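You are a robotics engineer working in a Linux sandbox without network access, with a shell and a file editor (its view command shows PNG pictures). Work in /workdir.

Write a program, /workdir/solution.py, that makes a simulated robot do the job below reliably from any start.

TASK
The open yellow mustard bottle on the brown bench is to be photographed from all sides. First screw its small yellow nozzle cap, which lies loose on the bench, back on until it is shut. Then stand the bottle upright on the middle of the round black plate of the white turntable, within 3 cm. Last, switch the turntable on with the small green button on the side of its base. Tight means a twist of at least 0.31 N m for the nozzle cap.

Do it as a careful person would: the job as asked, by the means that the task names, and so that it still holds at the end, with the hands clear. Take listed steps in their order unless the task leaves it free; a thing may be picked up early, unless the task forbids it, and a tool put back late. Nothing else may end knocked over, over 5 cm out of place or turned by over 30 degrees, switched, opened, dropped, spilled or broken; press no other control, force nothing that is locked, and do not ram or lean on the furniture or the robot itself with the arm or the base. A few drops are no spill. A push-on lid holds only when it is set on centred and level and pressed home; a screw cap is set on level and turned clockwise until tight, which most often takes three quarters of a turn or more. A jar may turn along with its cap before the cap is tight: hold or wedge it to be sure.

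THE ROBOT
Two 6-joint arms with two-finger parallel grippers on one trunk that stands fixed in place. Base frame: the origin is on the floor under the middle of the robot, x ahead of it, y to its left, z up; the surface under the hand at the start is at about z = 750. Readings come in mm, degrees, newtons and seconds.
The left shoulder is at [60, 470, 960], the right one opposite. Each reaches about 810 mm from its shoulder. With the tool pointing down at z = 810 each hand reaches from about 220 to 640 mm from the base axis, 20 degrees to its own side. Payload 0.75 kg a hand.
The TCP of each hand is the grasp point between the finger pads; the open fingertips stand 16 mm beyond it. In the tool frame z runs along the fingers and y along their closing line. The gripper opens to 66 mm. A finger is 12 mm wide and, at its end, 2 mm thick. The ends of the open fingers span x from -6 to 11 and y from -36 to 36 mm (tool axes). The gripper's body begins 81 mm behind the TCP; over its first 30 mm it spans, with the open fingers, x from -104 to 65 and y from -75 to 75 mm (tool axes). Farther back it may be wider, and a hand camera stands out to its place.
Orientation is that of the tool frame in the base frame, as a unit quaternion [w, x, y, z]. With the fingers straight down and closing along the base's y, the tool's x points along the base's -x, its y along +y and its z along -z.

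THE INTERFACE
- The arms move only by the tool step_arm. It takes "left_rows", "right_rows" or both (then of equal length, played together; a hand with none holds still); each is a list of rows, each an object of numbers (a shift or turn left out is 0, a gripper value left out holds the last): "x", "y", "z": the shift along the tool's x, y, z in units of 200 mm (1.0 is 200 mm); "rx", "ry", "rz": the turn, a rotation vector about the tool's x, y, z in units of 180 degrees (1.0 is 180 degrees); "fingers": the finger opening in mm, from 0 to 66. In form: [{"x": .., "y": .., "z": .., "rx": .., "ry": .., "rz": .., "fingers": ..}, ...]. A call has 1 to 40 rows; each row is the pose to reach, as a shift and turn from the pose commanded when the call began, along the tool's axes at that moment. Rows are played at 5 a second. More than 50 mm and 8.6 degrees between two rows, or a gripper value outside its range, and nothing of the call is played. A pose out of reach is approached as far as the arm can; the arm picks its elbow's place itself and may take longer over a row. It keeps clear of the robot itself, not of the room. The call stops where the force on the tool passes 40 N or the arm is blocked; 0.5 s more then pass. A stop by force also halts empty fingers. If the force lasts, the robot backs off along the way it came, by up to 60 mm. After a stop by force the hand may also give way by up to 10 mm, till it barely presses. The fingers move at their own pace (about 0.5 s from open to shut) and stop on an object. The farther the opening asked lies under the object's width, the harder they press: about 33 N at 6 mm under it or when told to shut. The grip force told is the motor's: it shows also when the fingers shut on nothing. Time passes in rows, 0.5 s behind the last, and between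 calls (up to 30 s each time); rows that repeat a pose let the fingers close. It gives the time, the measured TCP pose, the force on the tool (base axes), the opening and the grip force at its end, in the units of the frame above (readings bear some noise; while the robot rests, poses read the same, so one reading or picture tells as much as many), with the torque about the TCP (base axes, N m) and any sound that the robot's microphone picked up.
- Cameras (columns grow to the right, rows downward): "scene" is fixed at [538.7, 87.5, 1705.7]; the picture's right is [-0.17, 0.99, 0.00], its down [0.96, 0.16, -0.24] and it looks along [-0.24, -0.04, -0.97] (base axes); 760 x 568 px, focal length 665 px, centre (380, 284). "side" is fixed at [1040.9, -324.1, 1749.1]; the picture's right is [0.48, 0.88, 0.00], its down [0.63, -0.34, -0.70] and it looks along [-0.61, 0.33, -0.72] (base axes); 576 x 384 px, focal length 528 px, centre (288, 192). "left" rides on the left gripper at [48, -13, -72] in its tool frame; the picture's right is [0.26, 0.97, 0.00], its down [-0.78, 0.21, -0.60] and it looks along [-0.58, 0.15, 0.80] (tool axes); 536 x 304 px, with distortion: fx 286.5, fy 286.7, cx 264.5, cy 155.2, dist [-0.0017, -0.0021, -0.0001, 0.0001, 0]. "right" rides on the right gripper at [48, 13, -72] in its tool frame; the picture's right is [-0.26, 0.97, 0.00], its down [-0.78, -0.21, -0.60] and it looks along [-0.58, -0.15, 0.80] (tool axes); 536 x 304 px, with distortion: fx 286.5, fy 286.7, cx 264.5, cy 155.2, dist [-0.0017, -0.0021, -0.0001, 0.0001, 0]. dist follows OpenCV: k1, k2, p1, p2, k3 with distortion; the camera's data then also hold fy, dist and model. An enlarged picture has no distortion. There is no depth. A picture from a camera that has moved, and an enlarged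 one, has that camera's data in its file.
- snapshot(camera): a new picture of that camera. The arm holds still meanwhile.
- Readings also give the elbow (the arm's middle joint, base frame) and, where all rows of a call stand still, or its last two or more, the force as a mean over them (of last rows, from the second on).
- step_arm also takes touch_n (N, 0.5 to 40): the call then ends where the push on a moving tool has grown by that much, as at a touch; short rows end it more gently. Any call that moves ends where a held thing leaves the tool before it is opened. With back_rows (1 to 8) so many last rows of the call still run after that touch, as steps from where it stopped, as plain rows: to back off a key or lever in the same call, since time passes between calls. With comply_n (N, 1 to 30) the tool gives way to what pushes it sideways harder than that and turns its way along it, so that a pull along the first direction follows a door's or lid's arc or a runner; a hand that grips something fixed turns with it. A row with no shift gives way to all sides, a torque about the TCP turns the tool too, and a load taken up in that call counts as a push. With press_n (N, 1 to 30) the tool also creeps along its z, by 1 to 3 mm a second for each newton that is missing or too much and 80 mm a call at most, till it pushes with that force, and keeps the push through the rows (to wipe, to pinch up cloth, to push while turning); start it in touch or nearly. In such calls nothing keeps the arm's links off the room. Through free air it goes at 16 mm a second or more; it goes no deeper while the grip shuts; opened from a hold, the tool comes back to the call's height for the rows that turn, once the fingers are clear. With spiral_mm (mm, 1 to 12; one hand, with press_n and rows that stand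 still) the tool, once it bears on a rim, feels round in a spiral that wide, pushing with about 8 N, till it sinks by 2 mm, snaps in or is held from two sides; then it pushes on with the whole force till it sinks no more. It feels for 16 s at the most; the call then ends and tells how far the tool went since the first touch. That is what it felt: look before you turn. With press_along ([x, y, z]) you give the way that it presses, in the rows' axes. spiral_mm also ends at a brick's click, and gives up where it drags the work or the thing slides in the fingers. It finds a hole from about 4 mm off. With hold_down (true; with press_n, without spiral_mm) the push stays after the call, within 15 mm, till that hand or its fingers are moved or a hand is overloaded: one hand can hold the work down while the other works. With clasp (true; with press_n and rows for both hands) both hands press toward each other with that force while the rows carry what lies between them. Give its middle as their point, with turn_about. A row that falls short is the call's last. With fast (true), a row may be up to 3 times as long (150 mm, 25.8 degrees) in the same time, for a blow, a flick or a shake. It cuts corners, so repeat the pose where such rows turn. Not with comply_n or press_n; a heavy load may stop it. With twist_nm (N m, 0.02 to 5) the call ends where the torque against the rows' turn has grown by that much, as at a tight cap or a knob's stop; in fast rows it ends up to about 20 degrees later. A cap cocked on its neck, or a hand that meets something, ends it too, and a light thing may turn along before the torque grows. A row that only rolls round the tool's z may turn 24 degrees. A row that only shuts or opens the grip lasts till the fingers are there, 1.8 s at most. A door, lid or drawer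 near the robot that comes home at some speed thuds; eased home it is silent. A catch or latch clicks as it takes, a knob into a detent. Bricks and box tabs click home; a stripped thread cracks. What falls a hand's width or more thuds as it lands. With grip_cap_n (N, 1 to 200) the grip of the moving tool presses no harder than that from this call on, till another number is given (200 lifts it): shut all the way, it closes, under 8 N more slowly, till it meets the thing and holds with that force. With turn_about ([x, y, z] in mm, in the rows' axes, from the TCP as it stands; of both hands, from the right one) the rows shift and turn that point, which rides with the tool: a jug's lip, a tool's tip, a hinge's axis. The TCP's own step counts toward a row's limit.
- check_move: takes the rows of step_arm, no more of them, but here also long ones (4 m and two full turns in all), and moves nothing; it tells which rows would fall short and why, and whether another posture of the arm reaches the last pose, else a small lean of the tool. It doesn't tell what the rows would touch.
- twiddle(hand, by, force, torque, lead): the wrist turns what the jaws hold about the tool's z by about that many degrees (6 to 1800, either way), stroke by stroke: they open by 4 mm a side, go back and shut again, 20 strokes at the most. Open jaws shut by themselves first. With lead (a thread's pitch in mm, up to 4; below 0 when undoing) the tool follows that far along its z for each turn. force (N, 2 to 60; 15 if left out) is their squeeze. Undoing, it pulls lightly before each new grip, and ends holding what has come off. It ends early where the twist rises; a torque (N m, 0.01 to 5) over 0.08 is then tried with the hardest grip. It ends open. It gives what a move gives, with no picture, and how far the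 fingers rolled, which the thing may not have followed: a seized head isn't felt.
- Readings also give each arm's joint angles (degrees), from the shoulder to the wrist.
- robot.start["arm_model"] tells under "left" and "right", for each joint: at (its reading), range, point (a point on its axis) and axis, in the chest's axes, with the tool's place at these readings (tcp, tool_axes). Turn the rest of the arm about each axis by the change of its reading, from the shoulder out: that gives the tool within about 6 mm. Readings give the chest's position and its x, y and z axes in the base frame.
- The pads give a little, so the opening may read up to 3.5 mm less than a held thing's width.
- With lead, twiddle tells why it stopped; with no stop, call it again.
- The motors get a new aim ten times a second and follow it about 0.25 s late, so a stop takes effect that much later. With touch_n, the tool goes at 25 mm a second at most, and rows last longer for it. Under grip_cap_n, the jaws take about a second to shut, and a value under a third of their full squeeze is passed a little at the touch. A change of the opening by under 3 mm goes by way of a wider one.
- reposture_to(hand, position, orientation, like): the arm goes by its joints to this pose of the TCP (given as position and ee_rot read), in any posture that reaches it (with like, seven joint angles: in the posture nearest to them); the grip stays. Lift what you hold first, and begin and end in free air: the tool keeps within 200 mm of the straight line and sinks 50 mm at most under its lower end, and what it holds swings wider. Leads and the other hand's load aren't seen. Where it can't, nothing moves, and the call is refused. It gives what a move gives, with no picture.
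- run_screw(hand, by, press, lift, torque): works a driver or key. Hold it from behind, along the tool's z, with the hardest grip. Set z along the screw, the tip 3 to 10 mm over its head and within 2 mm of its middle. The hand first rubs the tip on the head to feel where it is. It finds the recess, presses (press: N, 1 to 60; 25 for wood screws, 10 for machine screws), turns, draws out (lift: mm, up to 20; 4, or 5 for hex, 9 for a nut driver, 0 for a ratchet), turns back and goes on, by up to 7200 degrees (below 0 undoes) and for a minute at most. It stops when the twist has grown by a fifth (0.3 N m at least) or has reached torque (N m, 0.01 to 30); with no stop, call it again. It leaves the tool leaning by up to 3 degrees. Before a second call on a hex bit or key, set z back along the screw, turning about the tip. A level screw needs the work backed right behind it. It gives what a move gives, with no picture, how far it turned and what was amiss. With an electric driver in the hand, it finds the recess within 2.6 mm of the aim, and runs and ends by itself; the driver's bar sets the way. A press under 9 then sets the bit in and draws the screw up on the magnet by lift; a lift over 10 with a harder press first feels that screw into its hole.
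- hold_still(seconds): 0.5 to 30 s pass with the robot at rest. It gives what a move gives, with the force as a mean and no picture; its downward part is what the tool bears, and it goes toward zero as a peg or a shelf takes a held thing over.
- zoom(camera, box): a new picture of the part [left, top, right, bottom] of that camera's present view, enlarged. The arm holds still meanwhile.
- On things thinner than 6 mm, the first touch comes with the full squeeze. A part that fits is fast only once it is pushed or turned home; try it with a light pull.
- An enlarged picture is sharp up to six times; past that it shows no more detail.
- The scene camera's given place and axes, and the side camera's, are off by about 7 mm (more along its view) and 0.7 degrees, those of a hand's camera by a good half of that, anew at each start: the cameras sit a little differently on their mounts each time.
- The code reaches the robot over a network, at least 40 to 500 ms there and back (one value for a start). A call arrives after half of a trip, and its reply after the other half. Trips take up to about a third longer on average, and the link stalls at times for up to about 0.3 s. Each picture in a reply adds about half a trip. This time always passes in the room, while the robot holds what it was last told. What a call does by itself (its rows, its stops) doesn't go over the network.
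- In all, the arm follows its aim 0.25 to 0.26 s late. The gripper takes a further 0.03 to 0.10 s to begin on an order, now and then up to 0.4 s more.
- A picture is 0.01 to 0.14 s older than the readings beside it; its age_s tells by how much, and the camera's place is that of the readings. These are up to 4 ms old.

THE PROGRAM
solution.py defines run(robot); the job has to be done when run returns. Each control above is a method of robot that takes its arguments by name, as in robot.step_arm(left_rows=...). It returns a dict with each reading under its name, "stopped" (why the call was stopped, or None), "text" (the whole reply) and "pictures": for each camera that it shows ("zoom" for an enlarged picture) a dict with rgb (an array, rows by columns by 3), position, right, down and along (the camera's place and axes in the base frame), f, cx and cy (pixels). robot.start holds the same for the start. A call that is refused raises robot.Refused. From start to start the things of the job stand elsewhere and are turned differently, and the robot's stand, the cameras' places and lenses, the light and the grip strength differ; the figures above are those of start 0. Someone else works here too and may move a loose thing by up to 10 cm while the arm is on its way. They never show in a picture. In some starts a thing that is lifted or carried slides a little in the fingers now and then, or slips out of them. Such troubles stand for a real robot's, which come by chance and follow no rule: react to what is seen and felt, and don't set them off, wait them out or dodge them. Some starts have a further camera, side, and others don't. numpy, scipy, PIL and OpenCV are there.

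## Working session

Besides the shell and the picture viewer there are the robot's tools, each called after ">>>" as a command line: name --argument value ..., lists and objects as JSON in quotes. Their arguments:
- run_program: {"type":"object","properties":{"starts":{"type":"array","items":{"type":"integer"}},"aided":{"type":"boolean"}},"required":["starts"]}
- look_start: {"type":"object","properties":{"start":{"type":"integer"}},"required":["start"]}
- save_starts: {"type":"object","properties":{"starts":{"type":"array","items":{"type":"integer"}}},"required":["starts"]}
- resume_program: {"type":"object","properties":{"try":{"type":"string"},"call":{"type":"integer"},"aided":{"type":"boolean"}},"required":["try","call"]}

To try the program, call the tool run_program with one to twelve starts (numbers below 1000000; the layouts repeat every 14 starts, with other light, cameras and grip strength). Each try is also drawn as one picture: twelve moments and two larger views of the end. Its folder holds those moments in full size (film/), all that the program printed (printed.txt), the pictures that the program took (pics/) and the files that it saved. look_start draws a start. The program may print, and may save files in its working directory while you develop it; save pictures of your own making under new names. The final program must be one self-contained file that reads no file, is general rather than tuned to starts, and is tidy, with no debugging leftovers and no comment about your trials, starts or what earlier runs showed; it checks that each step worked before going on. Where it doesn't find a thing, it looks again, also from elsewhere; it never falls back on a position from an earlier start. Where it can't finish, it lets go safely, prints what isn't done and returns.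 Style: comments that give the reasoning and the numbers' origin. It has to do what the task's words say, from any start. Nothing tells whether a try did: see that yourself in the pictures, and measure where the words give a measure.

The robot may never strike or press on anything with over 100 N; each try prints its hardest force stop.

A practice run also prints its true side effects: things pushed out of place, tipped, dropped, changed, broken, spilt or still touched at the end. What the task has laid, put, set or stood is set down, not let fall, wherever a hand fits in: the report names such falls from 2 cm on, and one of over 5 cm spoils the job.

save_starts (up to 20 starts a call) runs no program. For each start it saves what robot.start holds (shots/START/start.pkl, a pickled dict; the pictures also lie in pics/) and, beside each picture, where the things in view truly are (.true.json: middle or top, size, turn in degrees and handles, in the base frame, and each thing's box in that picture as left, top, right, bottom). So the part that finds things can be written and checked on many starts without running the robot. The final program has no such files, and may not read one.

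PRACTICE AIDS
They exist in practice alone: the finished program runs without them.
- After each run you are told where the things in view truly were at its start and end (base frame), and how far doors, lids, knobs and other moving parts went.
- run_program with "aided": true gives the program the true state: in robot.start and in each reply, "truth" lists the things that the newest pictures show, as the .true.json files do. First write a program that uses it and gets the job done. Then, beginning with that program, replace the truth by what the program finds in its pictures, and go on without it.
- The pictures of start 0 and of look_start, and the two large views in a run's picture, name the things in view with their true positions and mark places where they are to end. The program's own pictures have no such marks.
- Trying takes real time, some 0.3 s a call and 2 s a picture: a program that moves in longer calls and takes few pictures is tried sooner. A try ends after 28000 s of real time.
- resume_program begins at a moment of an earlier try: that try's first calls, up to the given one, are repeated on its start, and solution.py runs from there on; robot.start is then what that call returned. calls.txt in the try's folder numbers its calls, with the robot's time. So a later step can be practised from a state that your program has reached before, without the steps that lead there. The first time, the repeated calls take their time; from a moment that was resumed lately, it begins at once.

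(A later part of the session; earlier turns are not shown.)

```bash
cd /workdir; cat src/c_vision.py src/d_things.py
```

```text
# ---------------------------------------------------------------- pictures

class View:
    """A picture with its camera; pixel (0, 0) covers the square from 0 to 1."""

    def __init__(self, picture, shift=(0.0, 0.0, 0.0)):
        self.rgb = np.asarray(picture["rgb"], np.float32)
        self.size = np.array(self.rgb.shape[1::-1])
        self.axes = np.stack([picture["right"], picture["down"], picture["along"]], axis=1).astype(float)
        self.origin = np.asarray(picture["position"], float) + shift
        self.f = np.array([picture["f"], picture.get("fy", picture["f"])], float)
        self.centre = np.array([picture["cx"], picture["cy"]], float)
        self.k1, self.k2 = picture["dist"][:2] if picture.get("dist") is not None else (0.0, 0.0)

    def stretch(self, flat):
        r2 = np.minimum((flat**2).sum(-1, keepdims=True), 2.0)
        return 1 + self.k1 * r2 + self.k2 * r2**2

    def project(self, points):
        local = (points - self.origin) @ self.axes
        flat = local[..., :2] / np.maximum(local[..., 2:], 1.0)
        return self.centre + self.f * flat * self.stretch(flat)

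    def rays(self, pixels):
        flat = (np.asarray(pixels, float) - self.centre) / self.f
        flat = flat / self.stretch(flat / self.stretch(flat))
        rays = np.concatenate([flat, np.ones_like(flat[..., :1])], axis=-1) @ self.axes.T
        return rays / np.linalg.norm(rays, axis=-1, keepdims=True)

    def at_height(self, pixels, z):
        rays = self.rays(pixels)
        return self.origin + rays * (z - self.origin[2]) / np.minimum(rays[..., 2:], -1e-3)

    def scale(self, point):
        """Pixels per mm at that point."""
        return self.f[0] / max((point - self.origin) @ self.axes[:, 2], 1.0)

    def shows(self, points, margin=0.0):
        pixels = self.project(points)
        return ((pixels > margin) & (pixels < self.size - margin)).all(-1)

    @cached_property
    def yellow(self):
        """The mask of the yellow plastic."""
        red, green, blue = cv2.GaussianBlur(self.rgb, (0, 0), 0.7).transpose(2, 0, 1)
        # The hue is 0 for red and 1 for pure yellow: 0.7 to 0.85 on the plastic and, by the same camera, 0.25 less on the bench.
        hue, strong = (green - blue) / np.maximum(red - blue, 1), (red - blue) / np.maximum(red, 1)
        sure = (red > 0.95 * green) & (red > 45) & (strong > 0.5) & ((hue - 0.5) * strong > 0.14)
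        sure |= (red > 248) & (green > 235) & (green - (red + blue) / 2 > 17)  # overexposed, it pales toward white
        unclipped = sure & (red < 250)
        usual, light = (np.median(hue[unclipped]), np.median(red[unclipped])) if unclipped.sum() > 30 else (0.8, 200)
        # A sheen pales it but keeps its hue; such pixels count where they join on to sure ones.
        likely = (hue > np.where(red < 250, min(usual, 0.8) - 0.12, 0.68)) & (hue < usual + 0.15)
        likely &= (strong > np.interp(red / light, (0.6, 1.1), (0.55, 0.25))) & (red > 0.45 * light)
        labels = cv2.connectedComponents(cv2.morphologyEx((sure | likely).astype(np.uint8), cv2.MORPH_OPEN, np.ones((3, 3))))[1]
        mask = (np.bincount(labels[sure & (labels > 0)], minlength=labels.max() + 1) > 20)[labels].astype(np.uint8)
        mask |= cv2.morphologyEx(mask, cv2.MORPH_CLOSE, np.ones((13, 13))) & (red > 240) & (green > 225)  # glare
        cv2.drawContours(mask, blobs(mask, 30), -1, 1, cv2.FILLED)  # over label and mouth
        return mask


def sample(image, pixels):
    """The image's values at these places, which must have two or three axes."""
    places = np.asarray(pixels, np.float32).reshape(len(pixels), -1, 2) - 0.5
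    values = cv2.remap(image, places, None, cv2.INTER_LINEAR, borderMode=cv2.BORDER_REPLICATE)
    return values.reshape(np.shape(pixels)[:-1] + image.shape[2:])


def blobs(mask, least):
    """The outer contours of the mask's parts of at least that area, largest first."""
    found = cv2.findContours(mask, cv2.RETR_EXTERNAL, cv2.CHAIN_APPROX_NONE)[0]
    return sorted((c for c in found if cv2.contourArea(c) >= least), key=cv2.contourArea, reverse=True)


def outline(view, contour, count=160):
    """Points on a yellow blob's own edge, to a fraction of a pixel; not where a finger or the frame cuts it."""
    ring = contour[:, 0].astype(float) + 0.5
    tangent = np.roll(ring, -3, axis=0) - np.roll(ring, 3, axis=0)
    outward = tangent[:, ::-1] * [-1, 1] / np.maximum(np.linalg.norm(tangent, axis=1, keepdims=True), 1e-6)
    pick = np.unique(np.linspace(0, len(ring) - 1, count).astype(int))
    ring, outward = ring[pick], outward[pick]
    steps = np.linspace(-3.5, 4.5, 33)
    across = ring[:, None] + steps[:, None] * outward[:, None]
    colours = sample(view.rgb, across)
    # Green over red and blue tells yellow from brown; red over blue tells it from a green wall. The clearer one is used.
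    both = np.moveaxis(colours @ np.array([[-0.5, 0.25], [1.0, 0.0], [-0.5, -0.25]]), -1, 0)
    contrast = both[..., :6].mean(-1) - both[..., -6:].mean(-1)
    profile = both[contrast.argmax(0), np.arange(len(ring))]
    inside, outside = profile[:, :6].mean(1), profile[:, -6:].mean(1)
    share = np.clip((profile - outside[:, None]) / np.maximum(inside - outside, 1.0)[:, None], 0, 1)
    points = ring + (steps[0] + (share.sum(1) - 0.5) * (steps[1] - steps[0]))[:, None] * outward
    light = colours[:, [0, -4]].max(-1)
    free = light[:, 1] > 0.3 * light[:, 0]  # the black fingers are mostly under a third as bright as the plastic
    return points[free & (inside - outside > 10) & ((ring > 4) & (ring < view.size - 4)).all(1)]


# ---------------------------------------------------------------- shapes

class Solid:
    """A union of upright parts, each given as rows of height, half length, half width and squareness."""

    def __init__(self, *parts):
        self.parts = [np.array(part, float).T for part in parts]
        self.height = max(part[0, -1] for part in self.parts)
        self.radius = np.hypot(self.height / 2, max(part[1].max() for part in self.parts))

    def middle(self, pose):
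        return pose[0] + pose[1][:, 2] * self.height / 2

    def distance(self, points):
        """Roughly the distance outside the surface; zero exactly on it."""
        x, y, z = abs(points[..., 0]) + 1e-6, abs(points[..., 1]) + 1e-6, points[..., 2]
        radius, nearest = np.hypot(x, y), np.inf
        for heights, *columns in self.parts:
            length, width, power = (np.interp(z, heights, column) for column in columns)
            side = radius * (1 - ((x / length) ** power + (y / width) ** power) ** (-1 / power))
            nearest = np.minimum(nearest, np.maximum(side, np.maximum(heights[0] - z, z - heights[-1])))
        return nearest

    def graze(self, pose, origin, rays):
        """By what angle (radians) each ray passes outside the solid; below zero it goes through it."""
        start, rays = (origin - pose[0]) @ pose[1], rays @ pose[1]
        depth, span = rays @ (UP * self.height / 2 - start), self.radius
        for count in (33, 9, 7):
            depths = depth[:, None] + np.linspace(-span, span, count)
            distance = self.distance(start + depths[..., None] * rays[:, None])
            depth, span = depths[np.arange(len(rays)), distance.argmin(1)], 2 * span / (count - 1)
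        return distance.min(1) / np.maximum(depth, 40.0)


def round_part(*rows):
    return [(z, radius, radius, 2.0) for z, radius in rows]


def moved(pose, change, height):
    """The pose shifted by change[:3] and turned by change[3:] about its axis' point at that height."""
    axes = from_rotvec(change[3:]) @ pose[1]
    return pose[0] + change[:3] + height * (pose[1][:, 2] - axes[:, 2]), axes


def robust_fit(misses, doubt, scales, inner=1.0):
    """Gauss-Newton on misses (px) with a Cauchy loss of falling scale, held to zero by a prior of spread `doubt`.

    Misses below zero are judged on `inner` times that scale.
    """
    x, prior = np.zeros(len(doubt)), 1 / np.asarray(doubt, float) ** 2
    for scale in scales:
        miss = misses(x)
        slope = np.stack([(misses(x + step) - miss) / 0.1 for step in 0.1 * np.eye(len(x))], axis=1)
        # Neighbouring edge points err together, so each counts as a tenth of a measurement.
        weight = 0.1 / (scale**2 + (miss / np.where(miss < 0, inner, 1.0)) ** 2)
        x -= np.linalg.solve(slope.T @ (slope * weight[:, None]) + np.diag(prior), slope.T @ (weight * miss) + prior * x)
    return x


def fit_outline(view, points, *things, coarse=12.0):
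    """Poses at which the things' joint silhouette runs through the points, and the share of these that it meets.

    Each thing is a solid, a guess of its pose and the doubt of that guess (3 in mm, 3 in degrees). `coarse` is how
    many mm the guessed outline may be off.
    """
    rays = view.rays(points)

    def poses(changes):
        return [moved(guess, change, solid.height / 2) for (solid, guess, _), change in zip(things, changes.reshape(-1, 6))]

    def misses(changes):
        return view.f[0] * np.min([thing[0].graze(pose, view.origin, rays) for thing, pose in zip(things, poses(changes))], axis=0)

    # Labels, glare and fingers only ever bite into the outline, so points inside it are trusted less.
    solid, guess, _ = things[-1]
    per_mm = view.scale(solid.middle(guess))
    scales = np.maximum(per_mm * np.r_[np.geomspace(coarse, 0.4, 10), 0.4, 0.4], 0.6)
    changes = robust_fit(misses, np.concatenate([doubt for _, _, doubt in things]), scales, inner=0.6)
    return poses(changes), np.mean(abs(misses(changes)) < 2.5 * scales[-1])


# Both shapes were fitted to the things' outlines in pictures from all sides; z counts from the foot.
BOTTLE = Solid([(0, 42.4, 23.3, 2.86), (3, 44.3, 25.3, 2.86), (8, 45.3, 26.1, 2.86), (16, 45.6, 26.4, 2.86),
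                (28, 45.3, 26.4, 2.86), (42, 43.7, 25.4, 2.86), (56, 41.9, 24.6, 2.86), (70, 41.6, 24.4, 2.87),
                (84, 43.3, 24.9, 2.87), (98, 45.1, 26.3, 2.81), (110, 44.6, 26.3, 2.76), (120, 43.3, 25.9, 2.72),
                (128, 40.9, 24.3, 2.72), (135, 36.8, 21.8, 2.72), (141, 29.1, 19.2, 2.33), (146, 22.0, 17.6, 2.0),
                (149, 18.0, 16.7, 2.0)], round_part((100, 15.4), (160, 15.4)))
CAP = Solid(round_part((0, 18.3), (10.8, 18.5), (11.8, 18.3)), round_part((10, 12.5), (16.5, 12.5)),
            round_part((10, 10.0), (20, 10.0), (23, 9.3), (26, 7.9), (29, 6.4), (33, 4.5), (34, 3.8)))
SHUT_DEPTH = 8.0  # how far the shut cap reaches down over the neck
SHUT_BOTTLE = Solid(*(part.T for part in BOTTLE.parts), *(part.T + (BOTTLE.height - SHUT_DEPTH, 0, 0, 0) for part in CAP.parts))
PLATE_Z, PLATE_RADIUS = 797.0, 88.0
BASE_Z, BASE_HALF = 786.0, 95.0  # the turntable's square white base
BUTTON = np.array([-99.0, -58.0, -28.0])  # the middle of the button's face from that of the plate, x into the face
BUTTON_WIDTH, BUTTON_HEIGHT = 19.5, 15.0


def spread(across, height, lean, spin):
    """A pose's doubt: mm sideways and in height, degrees of lean and about the upright."""
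    return np.array([across, across, height, lean, lean, spin], float)


def standing(place, heading=0.0, z=BENCH_Z):
    return np.array([place[0], place[1], z]), turn(2, heading)


def area(view, contour, z):
    """A blob's area in square mm, were it at that height."""
    return cv2.contourArea(contour) / view.scale(view.at_height(contour[:, 0].mean(0), z)) ** 2


def yellow_share(view, solid, pose):
    """How much of the solid's silhouette is yellow, of what is in the picture and not behind something black."""
    rng = np.random.default_rng(0)
    points = rng.uniform(-1, 1, (3000, 3)) * solid.radius + UP * solid.height / 2
    points = pose[0] + points[solid.distance(points) < -1] @ pose[1].T
    pixels = view.project(points[view.shows(points)])
    if len(pixels) < 10:
        return 0.0
    mask = view.yellow.copy()
    for blob in blobs(mask, 30):  # label and glare count as bottle
        cv2.fillConvexPoly(mask, cv2.convexHull(blob), 1)
    yellow, light = sample(mask, pixels) > 0, sample(view.rgb, pixels).max(-1)
    seen = yellow | (light > 0.45 * np.median(light[yellow])) if yellow.any() else ~yellow
    return float(yellow[seen].mean())


def find_near(view, solid, guess, doubt):
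    """The pose of a yellow thing near `guess`, or of the likeliest blob elsewhere, or None."""
    middle, found = solid.middle(guess), []
    size = (solid.radius * view.scale(middle)) ** 2
    for blob in blobs(view.yellow, 0.15 * size)[:3]:
        points, ray = outline(view, blob), view.rays(blob[:, 0].mean(0))
        if len(points) < 25:
            continue
        on_ray = view.origin + ray * np.linalg.norm(middle - view.origin)
        for start in (guess, (guess[0] + on_ray - middle, guess[1])):
            (pose,), share = fit_outline(view, points, (solid, start, doubt), coarse=solid.radius / 7)
            sound = pose[1][2, 2] > np.cos(np.radians(15)) and abs(pose[0][2] - guess[0][2]) < 50
            if sound and share > 0.4 and yellow_share(view, solid, pose) > 0.7:
                found.append((share, pose))
    dfit(view, solid, found, guess, doubt)  # DEV
    return max(found, key=lambda fit: fit[0])[1] if found else None


def find_button(view, guess):
    """The pose of the green button's face, x pointing into it, near `guess`, or None. Its width tells its distance."""
    across, down = np.meshgrid(np.arange(-130, 130, 0.25), np.arange(60, -60, -0.25))
    plane = guess[0] + np.dstack([0 * across, across, down]) @ guess[1].T
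    red, green, blue = cv2.GaussianBlur(sample(view.rgb, view.project(plane)), (0, 0), 1.5).transpose(2, 0, 1)
    # It has 1.4 times as much green as red or blue, the grey round it and the display 0.9 to 1.05 times.
    mask = (green > 1.15 * np.maximum(red, blue)) & view.shows(plane, 2)
    for blob in blobs(mask.astype(np.uint8), 120 / 0.25**2):
        corners = cv2.boxPoints(cv2.minAreaRect(blob))
        low = corners[np.argsort(corners[:, 1])[2:]]  # the lower edge is the face's own; over the upper one its top shows
        width, area = np.linalg.norm(low[0] - low[1]) / 4, cv2.contourArea(blob) / 16
        if 14 < width < 30 and 0.65 < area / width**2 < 1.1 and cv2.contourArea(blob) > 0.85 * cv2.contourArea(corners):
            edge = sample(plane.astype(np.float32), low.mean(0)[None] + 0.5)[0]
            dbutton(view, width, area)  # DEV
            return view.origin + (edge - view.origin) * BUTTON_WIDTH / width + BUTTON_HEIGHT / 2 * UP, guess[1]
    return None


# ---------------------------------------------------------------- the hand cameras' mounts

def mount_error(view):
    """How far a hand camera truly sits from its given place, from the open fingers' edges; `view` is in tool axes."""
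    # A fingertip's edges as a line of corners, fitted to many pictures: far side, end, near side.
    corners = np.array([(-5.1, 33, -9), (-0.8, 33, 16), (9.1, 33, 16), (9.0, 35, 16), (14.4, 39, -4)])
    points, outward = [], []
    for side in (-1, 1):
        for first, count in ((0, 10), (1, 6), (3, 10)):
            ends = corners[first:first + 2] * (1, side, 1)
            points.append(ends[0] + np.linspace(0.15, 0.85, count)[:, None] * (ends[1] - ends[0]))
            along = side * np.diff(view.project(ends), axis=0)[0]
            outward.append(np.tile(along[::-1] * (1, -1) / np.linalg.norm(along), (count, 1)))
    points, outward = np.concatenate(points), np.concatenate(outward)
    light, error = np.log(cv2.GaussianBlur(view.rgb.max(-1), (0, 0), 1.0) + 10), np.zeros(3)
    for step, count, reach in ((1.5, 10, 3.0), (0.4, 5, 1.5)):
        errors = error + step * (np.indices([2 * count + 1] * 3).reshape(3, -1).T - count)
        pixels = view.project(points - errors[:, None])
        contrast = np.clip(sample(light, pixels + reach * outward) - sample(light, pixels - reach * outward), -0.5, 0.8)
        error = errors[contrast.mean(1).argmax()]
    return error


# ---------------------------------------------------------------- the bench from above

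CELL = 2.0  # mm
GRID = np.stack(np.meshgrid(np.arange(180, 800, CELL), np.arange(-560, 560, CELL), indexing="ij"), axis=-1)


def from_above(view, z):
    """The picture laid out on the level plane at that height, and where it has any content."""
    points = np.dstack([GRID, np.full(GRID.shape[:2], z)])
    return sample(view.rgb, view.project(points)), view.shows(points)


def disc(radius):
    size = 2 * int(radius / CELL) + 1
    return cv2.getStructuringElement(cv2.MORPH_ELLIPSE, (size, size))


def ring_points(centre, radius, z, count=72):
    angles = np.linspace(0, 2 * np.pi, count, endpoint=False)[:, None]
    radius = np.atleast_1d(radius)
    return np.stack([centre[0] + radius * np.cos(angles), centre[1] + radius * np.sin(angles), z + 0 * radius * angles], axis=-1)


def find_turntable(view):
    """The pose of the plate's top, its x across one of the base's sides, or None."""
    rgb, seen = from_above(view, PLATE_Z)
    # The plate is dark and both the base and the bench are bright in red.
    light = np.log(rgb[..., 0] + 10)
    distance = np.hypot(*(np.indices((101, 101)) - 50)) * CELL
    inner, outer = abs(distance - PLATE_RADIUS + 12) < 4, abs(distance - PLATE_RADIUS - 7) < 4
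    response = cv2.filter2D(light, -1, outer / outer.sum() - inner / inner.sum())
    centre = GRID[np.unravel_index(np.argmax(response * seen), seen.shape)]
    radii = PLATE_RADIUS + np.arange(-12, 12.1, 0.5)
    rays = ring_points(centre, radii, PLATE_Z)
    rise = np.gradient(cv2.GaussianBlur(np.log(sample(view.rgb[..., 0], view.project(rays)) + 10), (7, 1), 0), axis=1)
    edge = rays[np.arange(len(rays)), rise.argmax(1), :2]
    fit = least_squares(lambda c: np.linalg.norm(edge - c[:2], axis=1) - c[2], [*centre, PLATE_RADIUS], loss="cauchy")
    if np.mean(abs(fit.fun) < 3) < 0.55 or abs(fit.x[2] - PLATE_RADIUS) > 7:
        return None
    # The base's corners are the only things round the plate that are bright in blue, at every 90 degrees.
    blue = sample(view.rgb[..., 2], view.project(ring_points(fit.x, np.arange(102, 122, 3.0), BASE_Z, 180))).mean(1)
    waves = np.fft.fft(blue)
    if abs(waves[4]) < 0.12 * abs(waves[0]):
        return None
    return standing(fit.x, wrap(-np.degrees(np.angle(waves[4])) / 4 - 45, 90), PLATE_Z)


def find_bench(view):
    """The bench's outline (a convex contour in mm) and the spots of it that something hides."""
    rgb, seen = from_above(view, BENCH_Z)
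    red, green, blue = cv2.GaussianBlur(rgb, (0, 0), 1.0).transpose(2, 0, 1) + 1
    # Wood has 0.6 to 0.8 as much green as red and under 0.6 as much blue; floor, robot and white cloth have more blue.
    brown = seen & (green > 0.5 * red) & (green < 0.87 * red) & (blue < 0.66 * red) & (red > 40)
    if brown.any():  # in warm light the floor passes for brown too, but the bench is most of it
        brown &= blue / red < np.percentile((blue / red)[brown], 35) + 0.11
    parts = blobs(cv2.morphologyEx(brown.astype(np.uint8), cv2.MORPH_OPEN, disc(10)), 20000 / CELL**2)
    if not parts:
        return None, np.empty((0, 2))
    hull = cv2.convexHull(np.concatenate(parts))
    inside = cv2.erode(cv2.fillConvexPoly(np.zeros(seen.shape, np.uint8), hull, 1), disc(8)) > 0
    other = cv2.morphologyEx((inside & seen & ~brown).astype(np.uint8), cv2.MORPH_OPEN, disc(8))
    return (GRID[0, 0] + CELL * hull[:, 0, ::-1]).astype(np.float32), GRID[::6, ::6][other[::6, ::6] > 0]


def yellow_parts(view, mask, least, z):
    """The mask's blobs of at least that many square mm that lie over the bench's part of the room."""
    places = [(blob, view.at_height(blob[:, 0].mean(0) + 0.5, z)) for blob in blobs(mask, 30)]
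    return [(blob, place) for blob, place in places
            if (place[:2] > GRID[0, 0]).all() and (place[:2] < GRID[-1, -1]).all() and area(view, blob, z) > least]


def find_bottle(view, solid, plate):
    """The pose of the bottle standing upright on the bench or on the plate, or None."""
    # From above it covers 4300 square mm, from any other side more.
    for blob, _ in yellow_parts(view, view.yellow, 2500, BENCH_Z + 95)[:3]:
        points, pixel = outline(view, blob), blob[:, 0].mean(0) + 0.5
        on_plate = plate is not None and np.linalg.norm((view.at_height(pixel, PLATE_Z + 95) - plate[0])[:2]) < PLATE_RADIUS
        floor = PLATE_Z if on_plate else BENCH_Z
        if len(points) > 30:
            place = view.at_height(pixel, floor + 95)
            fits = [fit_outline(view, points, (solid, standing(place, heading, floor), spread(30, 0.1, 0.5, 30)))
                    for heading in (0, 60, 120)]
            (pose,), share = max(fits, key=lambda fit: fit[1])
            if share > 0.5 and yellow_share(view, solid, pose) > 0.7:
                return pose
    return None


def without(view, mask, solid, pose, margin):
    """The mask less the solid's silhouette, widened by that many mm."""
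    pixels = np.stack([columns, rows], axis=1) + 0.5
    covered = view.f[0] * solid.graze(pose, view.origin, view.rays(pixels)) < margin * view.scale(solid.middle(pose))
    mask = mask.copy()
    mask[rows[covered], columns[covered]] = 0
    return cv2.morphologyEx(mask, cv2.MORPH_OPEN, np.ones((3, 3), np.uint8))


def find_cap(view, solid, bottle):
    """The pose of the cap standing on the bench beside that bottle, or None."""
    mask = view.yellow if bottle is None else without(view, view.yellow, solid, bottle, 3.0)
    # From above it covers 1075 square mm.
    for blob, place in yellow_parts(view, mask, 450, BENCH_Z + 12):
        points = outline(view, blob)
        if area(view, blob, BENCH_Z + 12) < 1800 and len(points) > 15:
            (pose,), share = fit_outline(view, points, (CAP, standing(place), spread(10, 0.1, 0.5, 0.1)), coarse=5)
            if share > 0.5:
                return pose
    return None
```

```bash
cd /workdir; cat src/e_plan.py
```

```text
# ---------------------------------------------------------------- planning

# The joints' ranges of the arm model, the elbow's from where the arm is straight.
RANGES = np.array([(-175, 175), (-104, 70), (CRANK, 178), (-175, 175), (-105, 126), (-175, 175)], float)
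# The open hand as balls (tool x, y, z, radius): fingers, rail, camera, the bracket on its back, wrist.
HAND_BALLS = np.array([(4, 35, 10, 6), (4, -35, 10, 6), (4, 41, -20, 12), (4, -41, -20, 12), (4, 46, -52, 20),
                       (4, -46, -52, 20), (0, 56, -96, 23), (0, -56, -96, 23), (0, 0, -100, 30), (52, 0, -72, 22),
                       (-55, 0, -100, 22), (-92, 0, -105, 24), (0, 0, -150, 38), (0, 0, -200, 42)], float)
BOTTLE_BALLS = np.array([(x, 0, z, 27) for x in (-19, 19) for z in (22, 70, 115)], float)
PLATFORM_X, PLATFORM_Z = 175.0, 830.0  # the front edge of the robot's own platform, measured in the scene pictures
CLUTTER_Z = 870.0  # things of no known height are taken to be 12 cm high
TRAVEL_Z = 1060.0  # a swing sinks 50 mm at most and the hand reaches 70 mm under the TCP: this clears the bottle
AMPLE = 45.0  # more margin than this (mm) is no better: hand and scene camera together are off by up to so much

HOLD_PITCH = 10.0  # so flat, the holding hand's bracket stays under and outside the other hand's camera
LOOK_BACK, LOOK_UP = 130.0, 35.0
SIGHT_BACK = 55.0  # from so far beside the bottle's axis, the right camera sees it from mouth to foot
CAP_GRIP = np.array([1.5, 0.0, 18.0])  # the cap's foot in tool axes: between the pads, 2 mm beyond the fingertips


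def shifted(pose, shift):
    return pose[0] + shift, pose[1]


def aloft(pose, z=TRAVEL_Z):
    return np.r_[pose[0][:2], max(z, pose[0][2])], pose[1]


def backed(pose, back, up=0.0):
    """A hand's pose drawn back on the level, to the side its camera looks from, and raised."""
    ahead = np.cross(pose[1][:, 1], UP)
    return shifted(pose, up * UP - back * ahead / np.linalg.norm(ahead))


def facing(thing, heading):
    """The same upright thing, with its x turned to that heading about its own axis."""
    return thing[0], swing(UP, thing[1][:, 2]) @ turn(2, heading)


def neck(bottle, gap=0.0):
    """The bottle's pose, moved up its axis to that gap over its mouth."""
    return shifted(bottle, (BOTTLE.height + gap) * bottle[1][:, 2])


def heading_of(pose):
    """The heading of a thing's x, or of a hand that closes sideways."""
    return bearing(pose[1][:, 1]) - 90


def bottle_grip(bottle, pitch):
    """The hand's pose across the bottle's narrow width, coming along the bottle's x."""
    axes = bottle[1] @ tool_axes(0, pitch)
    height = np.interp(pitch, (25, 55), (84, 104))  # at the waist; higher for a steep hand, whose body must clear the neck
    return bottle[0] + height * bottle[1][:, 2] + 4 * axes[:, 2], axes


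def cap_grip(cap):
    axes = cap[1] @ tool_axes(0, 90)
    return cap[0] - axes @ CAP_GRIP, axes


def broadside(bottle):
    """The bottle's pose with its y turned away from the right shoulder; the bias leaves more of the wrist's roll for screwing."""
    away = bearing(bottle[0] - SHOULDER["right"]) + 20
    return facing(bottle, away - 90 + wrap(heading_of(bottle) + 90 - away, 180))


def over(bottle, gap):
    """The right hand's pose for the cap at that gap over the mouth, its camera looking along the bottle's y."""
    return cap_grip(facing(neck(bottle, gap), heading_of(bottle) + 90))


def gate(bottle):
    """Where the right hand comes down to the bottle from: at travel height, nearer to its shoulder for want of reach."""
    position, axes = over(standing(bottle[0], heading_of(bottle)), 0)
    return aloft((position - 70 * level(bearing(position - SHOULDER["right"])), axes))


def button_touch(button, pitch):
    axes = button[1] @ tool_axes(0, pitch)
    return button[0] - axes @ (1.0, 0.0, 16.0), axes


def button_way_in(touch):
    look = backed(touch, 60, 70)
    return [aloft(look), look, backed(touch, 40, 25), backed(touch, 20), touch]


def way_in(grip):
    look = backed(grip, LOOK_BACK, LOOK_UP)
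    return [aloft(look), look, backed(grip, 70), grip]


def cap_way_in(grip):
    look = backed(grip, 60, 130)
    return [aloft(look), look, backed(grip, 45, 35), shifted(grip, 20 * UP), grip]


def placed(balls, pose):
    return np.c_[pose[0] + balls[:, :3] @ pose[1].T, balls[:, 3]]


def clearance(balls, posts):
    """The least gap between the balls and the upright posts (x, y, top, radius) or the robot's platform."""
    aside = np.linalg.norm(balls[:, None, :2] - posts[:, :2], axis=2) - posts[:, 3]
    gaps = np.hypot(np.maximum(aside, 0), np.maximum(balls[:, 2:3] - posts[:, 2], 0)).min(1, initial=np.inf)
    platform = np.hypot(np.maximum(balls[:, 0] - PLATFORM_X, 0), np.maximum(balls[:, 2] - PLATFORM_Z, 0))
    return (np.minimum(gaps, platform) - balls[:, 3]).min()


def ease(hand, poses, posts, load=None, beat=-np.inf, like=None):
    """The least margin, of reach, joint range and room, along straight moves through these poses.

    A degree counts as 2 mm. `load` is balls in tool axes. The wrist is pitched as it is in the pose `like`, or in the
    first one. The answer comes early once it is no more than `beat`.
    """
    balls = HAND_BALLS if load is None else np.r_[HAND_BALLS, load]
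    least, q = AMPLE, alike(hand, poses[0], inverse(hand, *(like or poses[0])))
    for (start, start_axes), (end, end_axes) in zip(poses[:1] + poses, poses):
        twist = to_rotvec(end_axes @ start_axes.T)
        count = 1 + int(max(np.linalg.norm(end - start) / 45, np.linalg.norm(twist) / 15))
        for share in np.arange(1, count + 1) / count:
            pose = start + share * (end - start), from_rotvec(share * twist) @ start_axes
            before, q = q, alike(hand, pose, q)
            reach = UPPER_ARM + FOREARM - np.linalg.norm(pose[0] - HAND * pose[1][:, 2] - SHOULDER[hand])
            # A straight wrist is avoided like a joint's end, and so is any place where a joint has to whirl round.
            joints = min((q - RANGES[:, 0]).min(), (RANGES[:, 1] - q).min(), abs(q[4]), 75 - abs(q - before).max())
            least = min(least, reach, 2 * joints, clearance(placed(balls, pose), posts))
            if least <= beat:
                return least
    return least


def strength(hand, pose):
    """The shoulder's margin for lifting the full bottle in this pose; 1 N m counts as 40 mm of reach."""
    q, wrist = inverse(hand, *pose), pose[0] - HAND * pose[1][:, 2] - SHOULDER[hand]
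    out = level(bearing(wrist))
    levers = UPPER_ARM * np.sin(np.radians(q[1] + CRANK)), wrist @ out, (pose[0] - SHOULDER[hand]) @ out
    # Links and bottle as 0.8, 0.9 and 1.1 kg at elbow, wrist and TCP: the shoulder stalls at about 14 N m of that.
    return 40 * (13.9 - 9.81e-3 * np.dot((0.8, 0.9, 1.1), levers))


def best(options, margin):
    """The first option of the greatest margin(option, beat), and that margin."""
    choice, most = None, -np.inf
    for option in options:
        value = margin(option, most)
        if value > most:
            choice, most = option, value
    return choice, most


def fan(heading, step, widest):
    """Headings to either side of one, nearest first."""
    return sorted(heading + np.arange(-widest, widest + 1, step), key=lambda h: abs(h - heading))


def as_posts(balls):
    return np.c_[balls[:, :2], balls[:, 2] + balls[:, 3], balls[:, 3]]


class Layout:
    """What stands where, as the cameras saw it from afar; None for a thing that was not found."""

    def __init__(self, shape):
        self.shape = shape  # the bottle's, open or shut
        self.bottle = self.cap = self.plate = self.bench = None
        self.clutter = np.empty((0, 2))

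    def add(self, view):
        """Look in this picture for what is still missing."""
        if self.plate is None:
            self.plate = find_turntable(view)
        if self.bottle is None:
            self.bottle = find_bottle(view, self.shape, self.plate)
        if self.cap is None:
            self.cap = find_cap(view, self.shape, self.bottle)
        if self.bench is None:
            self.bench, spots = find_bench(view)
            rays = view.rays(view.project(np.c_[spots, np.full(len(spots), BENCH_Z)]))
            other = np.ones(len(spots), bool)
            if self.plate is not None:  # the base's corners lie 134 mm out, and it casts a shadow
                other &= np.linalg.norm(spots - self.plate[0][:2], axis=1) > 165
            for solid, pose in ((self.shape, self.bottle), (CAP, self.cap)):
                if pose is not None and len(spots):
                    other &= solid.graze(pose, view.origin, rays) > 0.012
            self.clutter = spots[other]

    def missing(self):
        things = {"bench": self.bench, "turntable": self.plate, "upright bottle": self.bottle}
        if self.shape is BOTTLE:
            things["upright cap"] = self.cap
        return [name for name, thing in things.items() if thing is None]

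    def posts(self, bottle=None, cap=None, turntable=True):
        """The clutter and the turntable as posts, with the bottle and the cap if their poses are given."""
        posts = [(x, y, CLUTTER_Z, 10) for x, y in self.clutter]
        if turntable:
            posts.append((*self.plate[0][:2], PLATE_Z, PLATE_RADIUS))
            posts += [(*(self.plate[0] + self.plate[1] @ (x, y, 0))[:2], BASE_Z, 42) for x in (-58, 58) for y in (-58, 58)]
        if bottle is not None:
            posts += [(*(bottle[0] + x * bottle[1][:, 0])[:2], bottle[0][2] + self.shape.height, 27) for x in (-19, 19)]
        if cap is not None:
            posts.append((*cap[0][:2], cap[0][2] + CAP.height, 19))
        return np.array(posts).reshape(-1, 4)

    def ends(self):
        """The bottle's pose with its x toward either end."""
        return [facing(self.bottle, heading_of(self.bottle) + flip) for flip in (0, 180)]

    def cap_pick(self, bottle):
        """The cap's pose, turned as the right hand best takes it while the left holds the bottle, and the margin."""
        if self.cap is None:
            return None, AMPLE
        posts = np.r_[self.posts(bottle), as_posts(placed(HAND_BALLS, bottle_grip(bottle, HOLD_PITCH)))]

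        def margin(cap, beat):
            grip = cap_grip(cap)
            return ease("right", cap_way_in(grip)[::-1] + [aloft(grip), grip], posts, beat=beat)

        return best([facing(self.cap, h) for h in fan(bearing(self.cap[0] - SHOULDER["right"]), 25, 125)], margin)

    def holding(self, bottle, beat=-np.inf):
        """The margin for the left hand to hold the bottle there, coming along its x, while the right works over it."""
        foot = min(cv2.pointPolygonTest(self.bench, tuple(map(float, ball[:2])), True) - 27
                   for ball in placed(BOTTLE_BALLS[::3], bottle))
        hold, broad = bottle_grip(bottle, HOLD_PITCH), broadside(bottle)
        work = [over(broad, 65), gate(broad), backed(over(broad, 85), SIGHT_BACK)]
        least = min(foot, strength("left", hold), ease("right", work, self.posts(), beat=beat))
        if least > beat:
            least = min(least, ease("left", way_in(hold)[::-1], self.posts(cap=self.cap), beat=beat))
        return least

    def capping(self):
        """The bottle's and the cap's poses, turned for capping it where it stands, and the margin."""
        bottle, margin = best(self.ends(), self.holding)
        cap, cap_margin = self.cap_pick(bottle)
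        return bottle, cap, min(margin, cap_margin)

    def workplaces(self):
        """The best places for capping the bottle, as (pose, margin)."""
        found = []
        for place in product(np.arange(290, 521, 20), np.arange(-260, 61, 20)):
            radial = bearing(place - SHOULDER["left"][:2])
            bottle, value = best([standing(place, h) for h in fan(radial, 15, 30)], self.holding)
            if value > 10:
                room = clearance(placed(BOTTLE_BALLS, bottle), self.posts(cap=self.cap))
                found.append((bottle, min(value, room, self.cap_pick(bottle)[1])))
        return sorted(found, key=lambda place: (-place[1], np.linalg.norm(place[0][0] - self.bottle[0])))[:40]

    def plate_places(self):
        """The plate's middle with the bottle turned any way, least turned from how the left arm would bring it first."""
        swept = bearing(self.plate[0] - SHOULDER["left"]) - bearing(self.bottle[0] - SHOULDER["left"])
        return [(standing(self.plate[0], h, PLATE_Z), AMPLE) for h in fan(heading_of(self.bottle) + swept, 15, 90)]

    def button_presses(self):
        """For each side of the base that a hand can reach, nearest the robot first: button pose, hand and pitch."""
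        posts, presses = self.posts(self.bottle, turntable=False), []
        for heading in fan(heading_of(self.plate), 90, 90):
            plate = facing(self.plate, heading)
            button = shifted(plate, plate[1] @ BUTTON)
            (hand, pitch), margin = best(product(("left", "right"), (55, 45, 62)), lambda option, beat: ease(
                option[0], button_way_in(button_touch(button, option[1]))[::-1], posts, beat=beat))
            if margin > 0:
                presses.append((button, hand, pitch))
        return presses

    def move_for(self, goals):
        """The easiest way to bring the bottle to one of the goals (pose, margin), and its margin.

        The way is a hand, its pitch, the bottle's pose, how far it is slid toward the hand, the lift and the goal.
        """
        others, everything = self.posts(cap=self.cap), self.posts(self.bottle, self.cap)
        pitches = (55, 70, 40, 25, 10) if self.shape is BOTTLE else (40, 25, 10)  # a steep hand would meet the nozzle
        grips = []
        for hand, pitch, start in product(("left", "right"), pitches, self.ends()):
            grip = bottle_grip(start, pitch)
            balls = placed(BOTTLE_BALLS, start)
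            load = np.c_[(balls[:, :3] - grip[0]) @ grip[1], balls[:, 3]]
            way = way_in(grip)[::-1]
            reached = min(ease(hand, way[:3], others), ease(hand, way[2:], everything, like=grip))
            # Far out the shoulder cannot lift the bottle, so the bench bears it for the first part of the way.
            slide, value = best((0, 40, 80, 120), lambda slide, _: min(
                reached, strength(hand, backed(grip, slide)),
                ease(hand, [backed(grip, slide / 2), backed(grip, slide)], others, load, like=grip) if slide else AMPLE))
            grips.append((hand, pitch, start, slide, load, value))

        def margin(option, beat):
            (hand, pitch, start, slide, load, grip_margin), (goal, goal_margin), lift = option
            cost = lift / 5  # carried low, it falls less far if it slips
            least, rise = min(grip_margin, goal_margin), goal[0][2] - start[0][2]
            if least - cost <= beat or lift < rise + 30:
                return -np.inf
            grip, last = bottle_grip(start, pitch), bottle_grip(goal, pitch)
            carried = [backed(grip, slide, lift), shifted(last, (lift - rise) * UP)]
            least = min(least, strength(hand, last))
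            # Low over the plate it is where it belongs, so only the hand's room counts for a move on the plate.
            for poses, balls in ((carried, load if start[0][2] < PLATE_Z else None), (carried[1:] + way_in(last)[::-1], None)):
                if least - cost > beat:
                    least = min(least, ease(hand, poses, others, balls, beat + cost, like=grip))
            return least - cost

        grips.sort(key=lambda grip: -grip[-1])
        goals = [(facing(goal, heading_of(goal) + flip), value) for goal, value in goals for flip in (0, 180)]
        option, value = best(product(grips, goals, (30, 90, 140)), margin)
        if option is None:
            return None, value
        grip, (goal, _), lift = option
        return (*grip[:4], lift, goal), value + lift / 5
```

```bash
cd /workdir; cat src/f_hand.py src/dev.py
```

```text
# ---------------------------------------------------------------- a hand with its camera

OPEN = 66.0


class Setback(Exception):
    """A step did not work; the hands withdraw and the job goes on from a fresh look."""


def composed(outer, inner):
    return outer[0] + outer[1] @ inner[0], outer[1] @ inner[1]


def inverted(pose):
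    return -pose[0] @ pose[1], pose[1].T


def apart(a, b):
    """The level distance between two poses."""
    return np.linalg.norm((a[0] - b[0])[:2])


class Hand(Arm):
    """An arm steered by its own camera.

    The motors' readings are off by centimetres and degrees, but by nearly the same over a short way. So a thing is
    located in the frame of the readings, and located again at every step toward it.
    """

    def __init__(self, session, hand):
        super().__init__(session, hand)
        self.mount = np.zeros(3)
        self.grip = None  # the opening at which the fingers closed on something
        self.way_out = []  # poses that lead clear of the things on the bench

    def look(self):
        picture = self.session.call("snapshot", camera=self.hand)["pictures"][self.hand]
        return View(picture, self.pose[1] @ self.mount)

    def calibrate(self):
        view, (position, axes) = self.look(), self.pose
        view.origin, view.axes = (view.origin - position) @ axes, axes.T @ view.axes
        self.mount += mount_error(view)

    def locate(self, solid, guess, doubt):
        name = "cap" if solid is CAP else "bottle"
        pose = find_near(self.look(), solid, guess, doubt)
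        if pose is None:
            raise Setback(f"the {self.hand} camera does not find the {name}")
        if apart(pose, guess) > 10 + 1.5 * doubt[0]:
            raise Setback(f"the {name} is no longer where it was")
        return pose

    def check_arrival(self, pose, stopped):
        dmove(self, pose, stopped)  # DEV
        if stopped:
            raise Setback(f"the {self.hand} arm was stopped: {stopped}")
        position, axes = self.pose
        if np.linalg.norm(position - pose[0]) > 35 or np.linalg.norm(to_rotvec(axes @ pose[1].T)) > 10:
            raise Setback(f"the {self.hand} arm did not get where it was sent")

    def go(self, pose, **options):
        self.check_arrival(pose, self.move(*pose, **options))

    def swing_to(self, pose, like=None):
        """To a pose at travel height, with the wrist pitched as it will be in the pose `like`."""
        self.withdraw()
        for _ in range(3):  # the robot searches for its way by chance, and does not always find it
            stopped = self.repose(*pose, alike(self.hand, pose, inverse(self.hand, *(like or pose))))
            if not stopped or "nothing moved" not in stopped:
                break
        self.check_arrival(pose, stopped)

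    def withdraw(self):
        """Out from among the things and up to travel height."""
        while self.way_out:
            self.go(self.way_out.pop(0), step=20)
        if self.pose[0][2] < TRAVEL_Z - 30:
            self.move(*aloft(self.pose))

    def park(self):
        """Beside the bench, out of every fixed camera's way."""
        side = -SENSE[self.hand]
        pose = np.array([260.0, 520.0 * side, TRAVEL_Z + 20]), tool_axes(15 * side, 90)
        if np.linalg.norm(self.pose[0] - pose[0]) > 60:
            self.swing_to(pose)

    def toward(self, goal, seen, heading):
        """A goal found from a thing as seen, which truly stands upright at that heading.

        The wrist's errors turn the camera but hardly the way that the arm moves, so the way is turned back by them.
        """
        at = self.pose[0]
        return at + turn(2, heading) @ seen[1].T @ (goal[0] - at), goal[1]

    def steer(self, aim, within, degrees, tries=6):
        """Correct the pose until aim(), which looks, asks for less than `within` (mm, tool axes) and those degrees."""
        for attempt in range(tries + 1):
            position, axes = aim()
            at, at_axes = self.pose
            miss, twist = (position - at) @ at_axes, to_rotvec(axes @ at_axes.T)
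            dlog("     steer", miss, twist @ at_axes)  # DEV
            if (abs(miss) <= within).all() and np.linalg.norm(twist) <= degrees:
                return True
            if attempt == tries:
                return False
            if np.linalg.norm(miss) > 8:
                self.go((position, axes))
            else:
                # What is nearly right is left alone, so that the sticky shoulder is not jerked loose for it.
                self.nudge(at_axes @ np.where(abs(miss) > 0.5 * np.asarray(within), miss, 0), twist)

    def close(self, narrowest, widest, thing):
        opening = self.fingers(0)
        if not narrowest < opening < widest:
            self.fingers(OPEN)
            raise Setback(f"the {self.hand} fingers did not close on the {thing}")
        self.grip = opening

    @property
    def holds(self):
        return self.grip is not None and self.read("opening") > self.grip - 6

    def carry(self, pose, stretch=40.0, **options):
        """Go in short stretches, so that a load that slides from between the fingers is not dragged along."""
        start, start_axes = self.pose
        twist = to_rotvec(pose[1] @ start_axes.T)
        count = 1 + int(max(np.linalg.norm(pose[0] - start) / stretch, np.linalg.norm(twist) / stretch * 2))
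        for share in np.arange(1, count + 1) / count:
            self.go((start + share * (pose[0] - start), from_rotvec(share * twist) @ start_axes), step=12, **options)
            if not self.holds:
                raise Setback(f"the {self.hand} hand's load has slipped")

    def touch_down(self, most, push):
        """Sink until the command is `push` mm farther under the reading than in free air; False if it never is."""
        q = self.joints
        sinking = np.sign(wrap(inverse(self.hand, *shifted(self.pose, -5 * UP), q) - q))
        free = self.pose[0][2] - min(self.command[0][2], forward(self.hand, q + self.sag + sinking * self.band)[0][2])
        for _ in range(int((most + push + free - self.pose[0][2] + self.command[0][2]) / 6) + 1):
            stopped = self.nudge(-6 * UP)
            dlog("     down", self.pose[0], round(self.pose[0][2] - self.command[0][2] - free, 1), self.read("contact_force"), self.lag, stopped or "")  # DEV
            if stopped or self.pose[0][2] - self.command[0][2] > free + push:
                return True
        return False

    def let_go(self):
        """Open with the arm at ease, so that it does not spring."""
        self.bear(False)
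        self.relax()
        self.fingers(OPEN)
        self.grip = None


# ---- dev helpers
import pickle
from PIL import Image
np.set_printoptions(suppress=True, linewidth=200, precision=1, legacy="1.25")
DEV = {'n': 0, 'log': open('log.txt', 'w', buffering=1), 'calls': 0}
def dlog(*a): print(f"[{DEV['calls']}]", *a, file=DEV['log'])
def dstart(job):
    s = job.session; DEV['aided'] = 'truth' in s.robot.start; call = s.call
    def counted(control, **k):
        o = call(control, **k); DEV['calls'] += 1
        ex = [l for l in o['text'].split('\n') if l.strip() and not l.startswith(('left', 'right', 'chest', 'time', 'truth', 'It is', 'picture'))]
        ex = [l for l in ex if not l.startswith('stops so far')]
        if ex and control != 'snapshot' and control != 'zoom': dlog('   TEXT', control, ' | '.join(ex)[:300])
        if 'pictures' in o and o['pictures']: DEV['last'] = o
        return o
    s.call = counted
def dmove(a, pose, stopped):
    dlog('   mv', a.hand[0], a.pose[0], 'err', a.pose[0] - pose[0], to_rotvec(a.pose[1] @ pose[1].T), 'q', np.round(a.joints).astype(int), a.read('opening'), stopped or '')
def dtruth(s, tag, show=('nozzle cap', 'mustard bottle')):
    if not DEV['aided']: return dlog('  ', tag)
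    T = {}
    for cam in ('side', 'scene', 'right'):
        if cam in s.robot.start['pictures'] or cam != 'side':
            try: o = s.call('snapshot', camera=cam)
            except Exception: continue
            for t in o.get('truth') or []: T.setdefault(t['name'], t)
            if all(n in T for n in show): break
    dlog('   T', tag, ' | '.join(f"{n[:3]} {T[n]['centre']} y{T[n]['yaw']} t{T[n]['tilt']}" for n in show if n in T), np.subtract(T[show[0]]['centre'], T[show[1]]['centre']) if all(n in T for n in show) else ''); return T
def ddraw(view, things, name, points=()):
    im = view.rgb.astype(np.uint8).copy(); a = np.radians(np.arange(0, 360, 8))
    for solid, pose in things:
        for part in solid.parts:
            for z, l, w, p in part.T[[0, len(part.T) // 2, -1]]:
                c, sn = np.cos(a), np.sin(a); P = np.c_[l * np.sign(c) * abs(c) ** (2 / p), w * np.sign(sn) * abs(sn) ** (2 / p), 0 * a + z]
                for u in view.project(pose[0] + P @ pose[1].T): cv2.circle(im, tuple(np.clip(u, -999, 9999).astype(int).tolist()), 0, (0, 0, 255))
    for u in points: cv2.circle(im, tuple(u.astype(int).tolist()), 0, (255, 0, 0))
    Image.fromarray(im).save(name)
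def dfit(view, solid, found, guess, doubt):
    n = DEV['calls']; b = max(found, key=lambda f: f[0]) if found else None
    ddraw(view, [(solid, b[1])] if b else [], f'f{n:03d}.png')
    pickle.dump({'pic': DEV['last']['pictures'], 'origin': view.origin, 'solid': [BOTTLE, CAP, SHUT_BOTTLE].index(solid), 'guess': guess, 'doubt': doubt, 'found': b}, open(f'f{n:03d}.pkl', 'wb'))
    dlog('    fit', 'cap' if solid is CAP else 'bottle', [round(float(f[0]), 2) for f in found], *((b[1][0], 'up', b[1][1][:2, 2] * 57.3, 'hd', round(heading_of(b[1]))) if b else ()))
def dfit2(view, things, share, points):
    n = DEV['calls']; ddraw(view, things, f'f{n:03d}.png', points); (_, c), (_, b) = things
    pickle.dump({'pic': DEV['last']['pictures'], 'origin': view.origin, 'poses': (c, b)}, open(f'f{n:03d}.pkl', 'wb'))
    neck = b[0] + 160 * b[1][:, 2]
    dlog('    fit2', round(float(share), 2), 'neck', neck, 'up', b[1][:2, 2] * 57.3, 'hd', round(heading_of(b)), 'cap-neck', c[0] - neck, 'capup', c[1][:2, 2] * 57.3, 'capmid-botmid', CAP.middle(c) - BOTTLE.middle(b))

def dbutton(view, width, area):
    n = DEV['calls']; Image.fromarray(view.rgb.astype(np.uint8)).save(f'f{n:03d}.png')
    dlog('    button w', round(float(width), 1), 'aspect', round(float(area / width ** 2), 2))
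def dparts(s, tag=''):
    if not DEV['aided']: return
    T = {}
    for cam in ('left', 'scene'):
        for t in s.call('snapshot', camera=cam).get('truth') or []: T.setdefault(t['name'], t)
    dlog('   T', tag, *[(n, T[n].get('centre'), T[n].get('now')) for n in ('turntable button', 'turntable plate') if n in T])
def dsurvey(view, L):
    n = DEV['calls']; ddraw(view, [(s, p) for s, p in ((L.shape, L.bottle), (CAP, L.cap)) if p is not None], f'f{n:03d}.png', view.project(np.c_[L.clutter, np.full(len(L.clutter), 750.)]))
    pickle.dump({'pic': DEV['last']['pictures'], 'origin': view.origin}, open(f'f{n:03d}.pkl', 'wb'))
    dlog('survey', *[None if p is None else (p[0].round(), round(heading_of(p))) for p in (L.bottle, L.cap, L.plate)], len(L.clutter))

def dhand(hand, solid, seen, grip):
    if not DEV['aided']: return
    guess = composed(hand.pose, composed(inverted(grip), seen))
    pose = find_near(hand.look(), solid, guess, spread(3, 25, 4, 2))
    dlog('   in-hand', None if pose is None else solid.middle(pose) - solid.middle(guess), hand.read('opening'))
```

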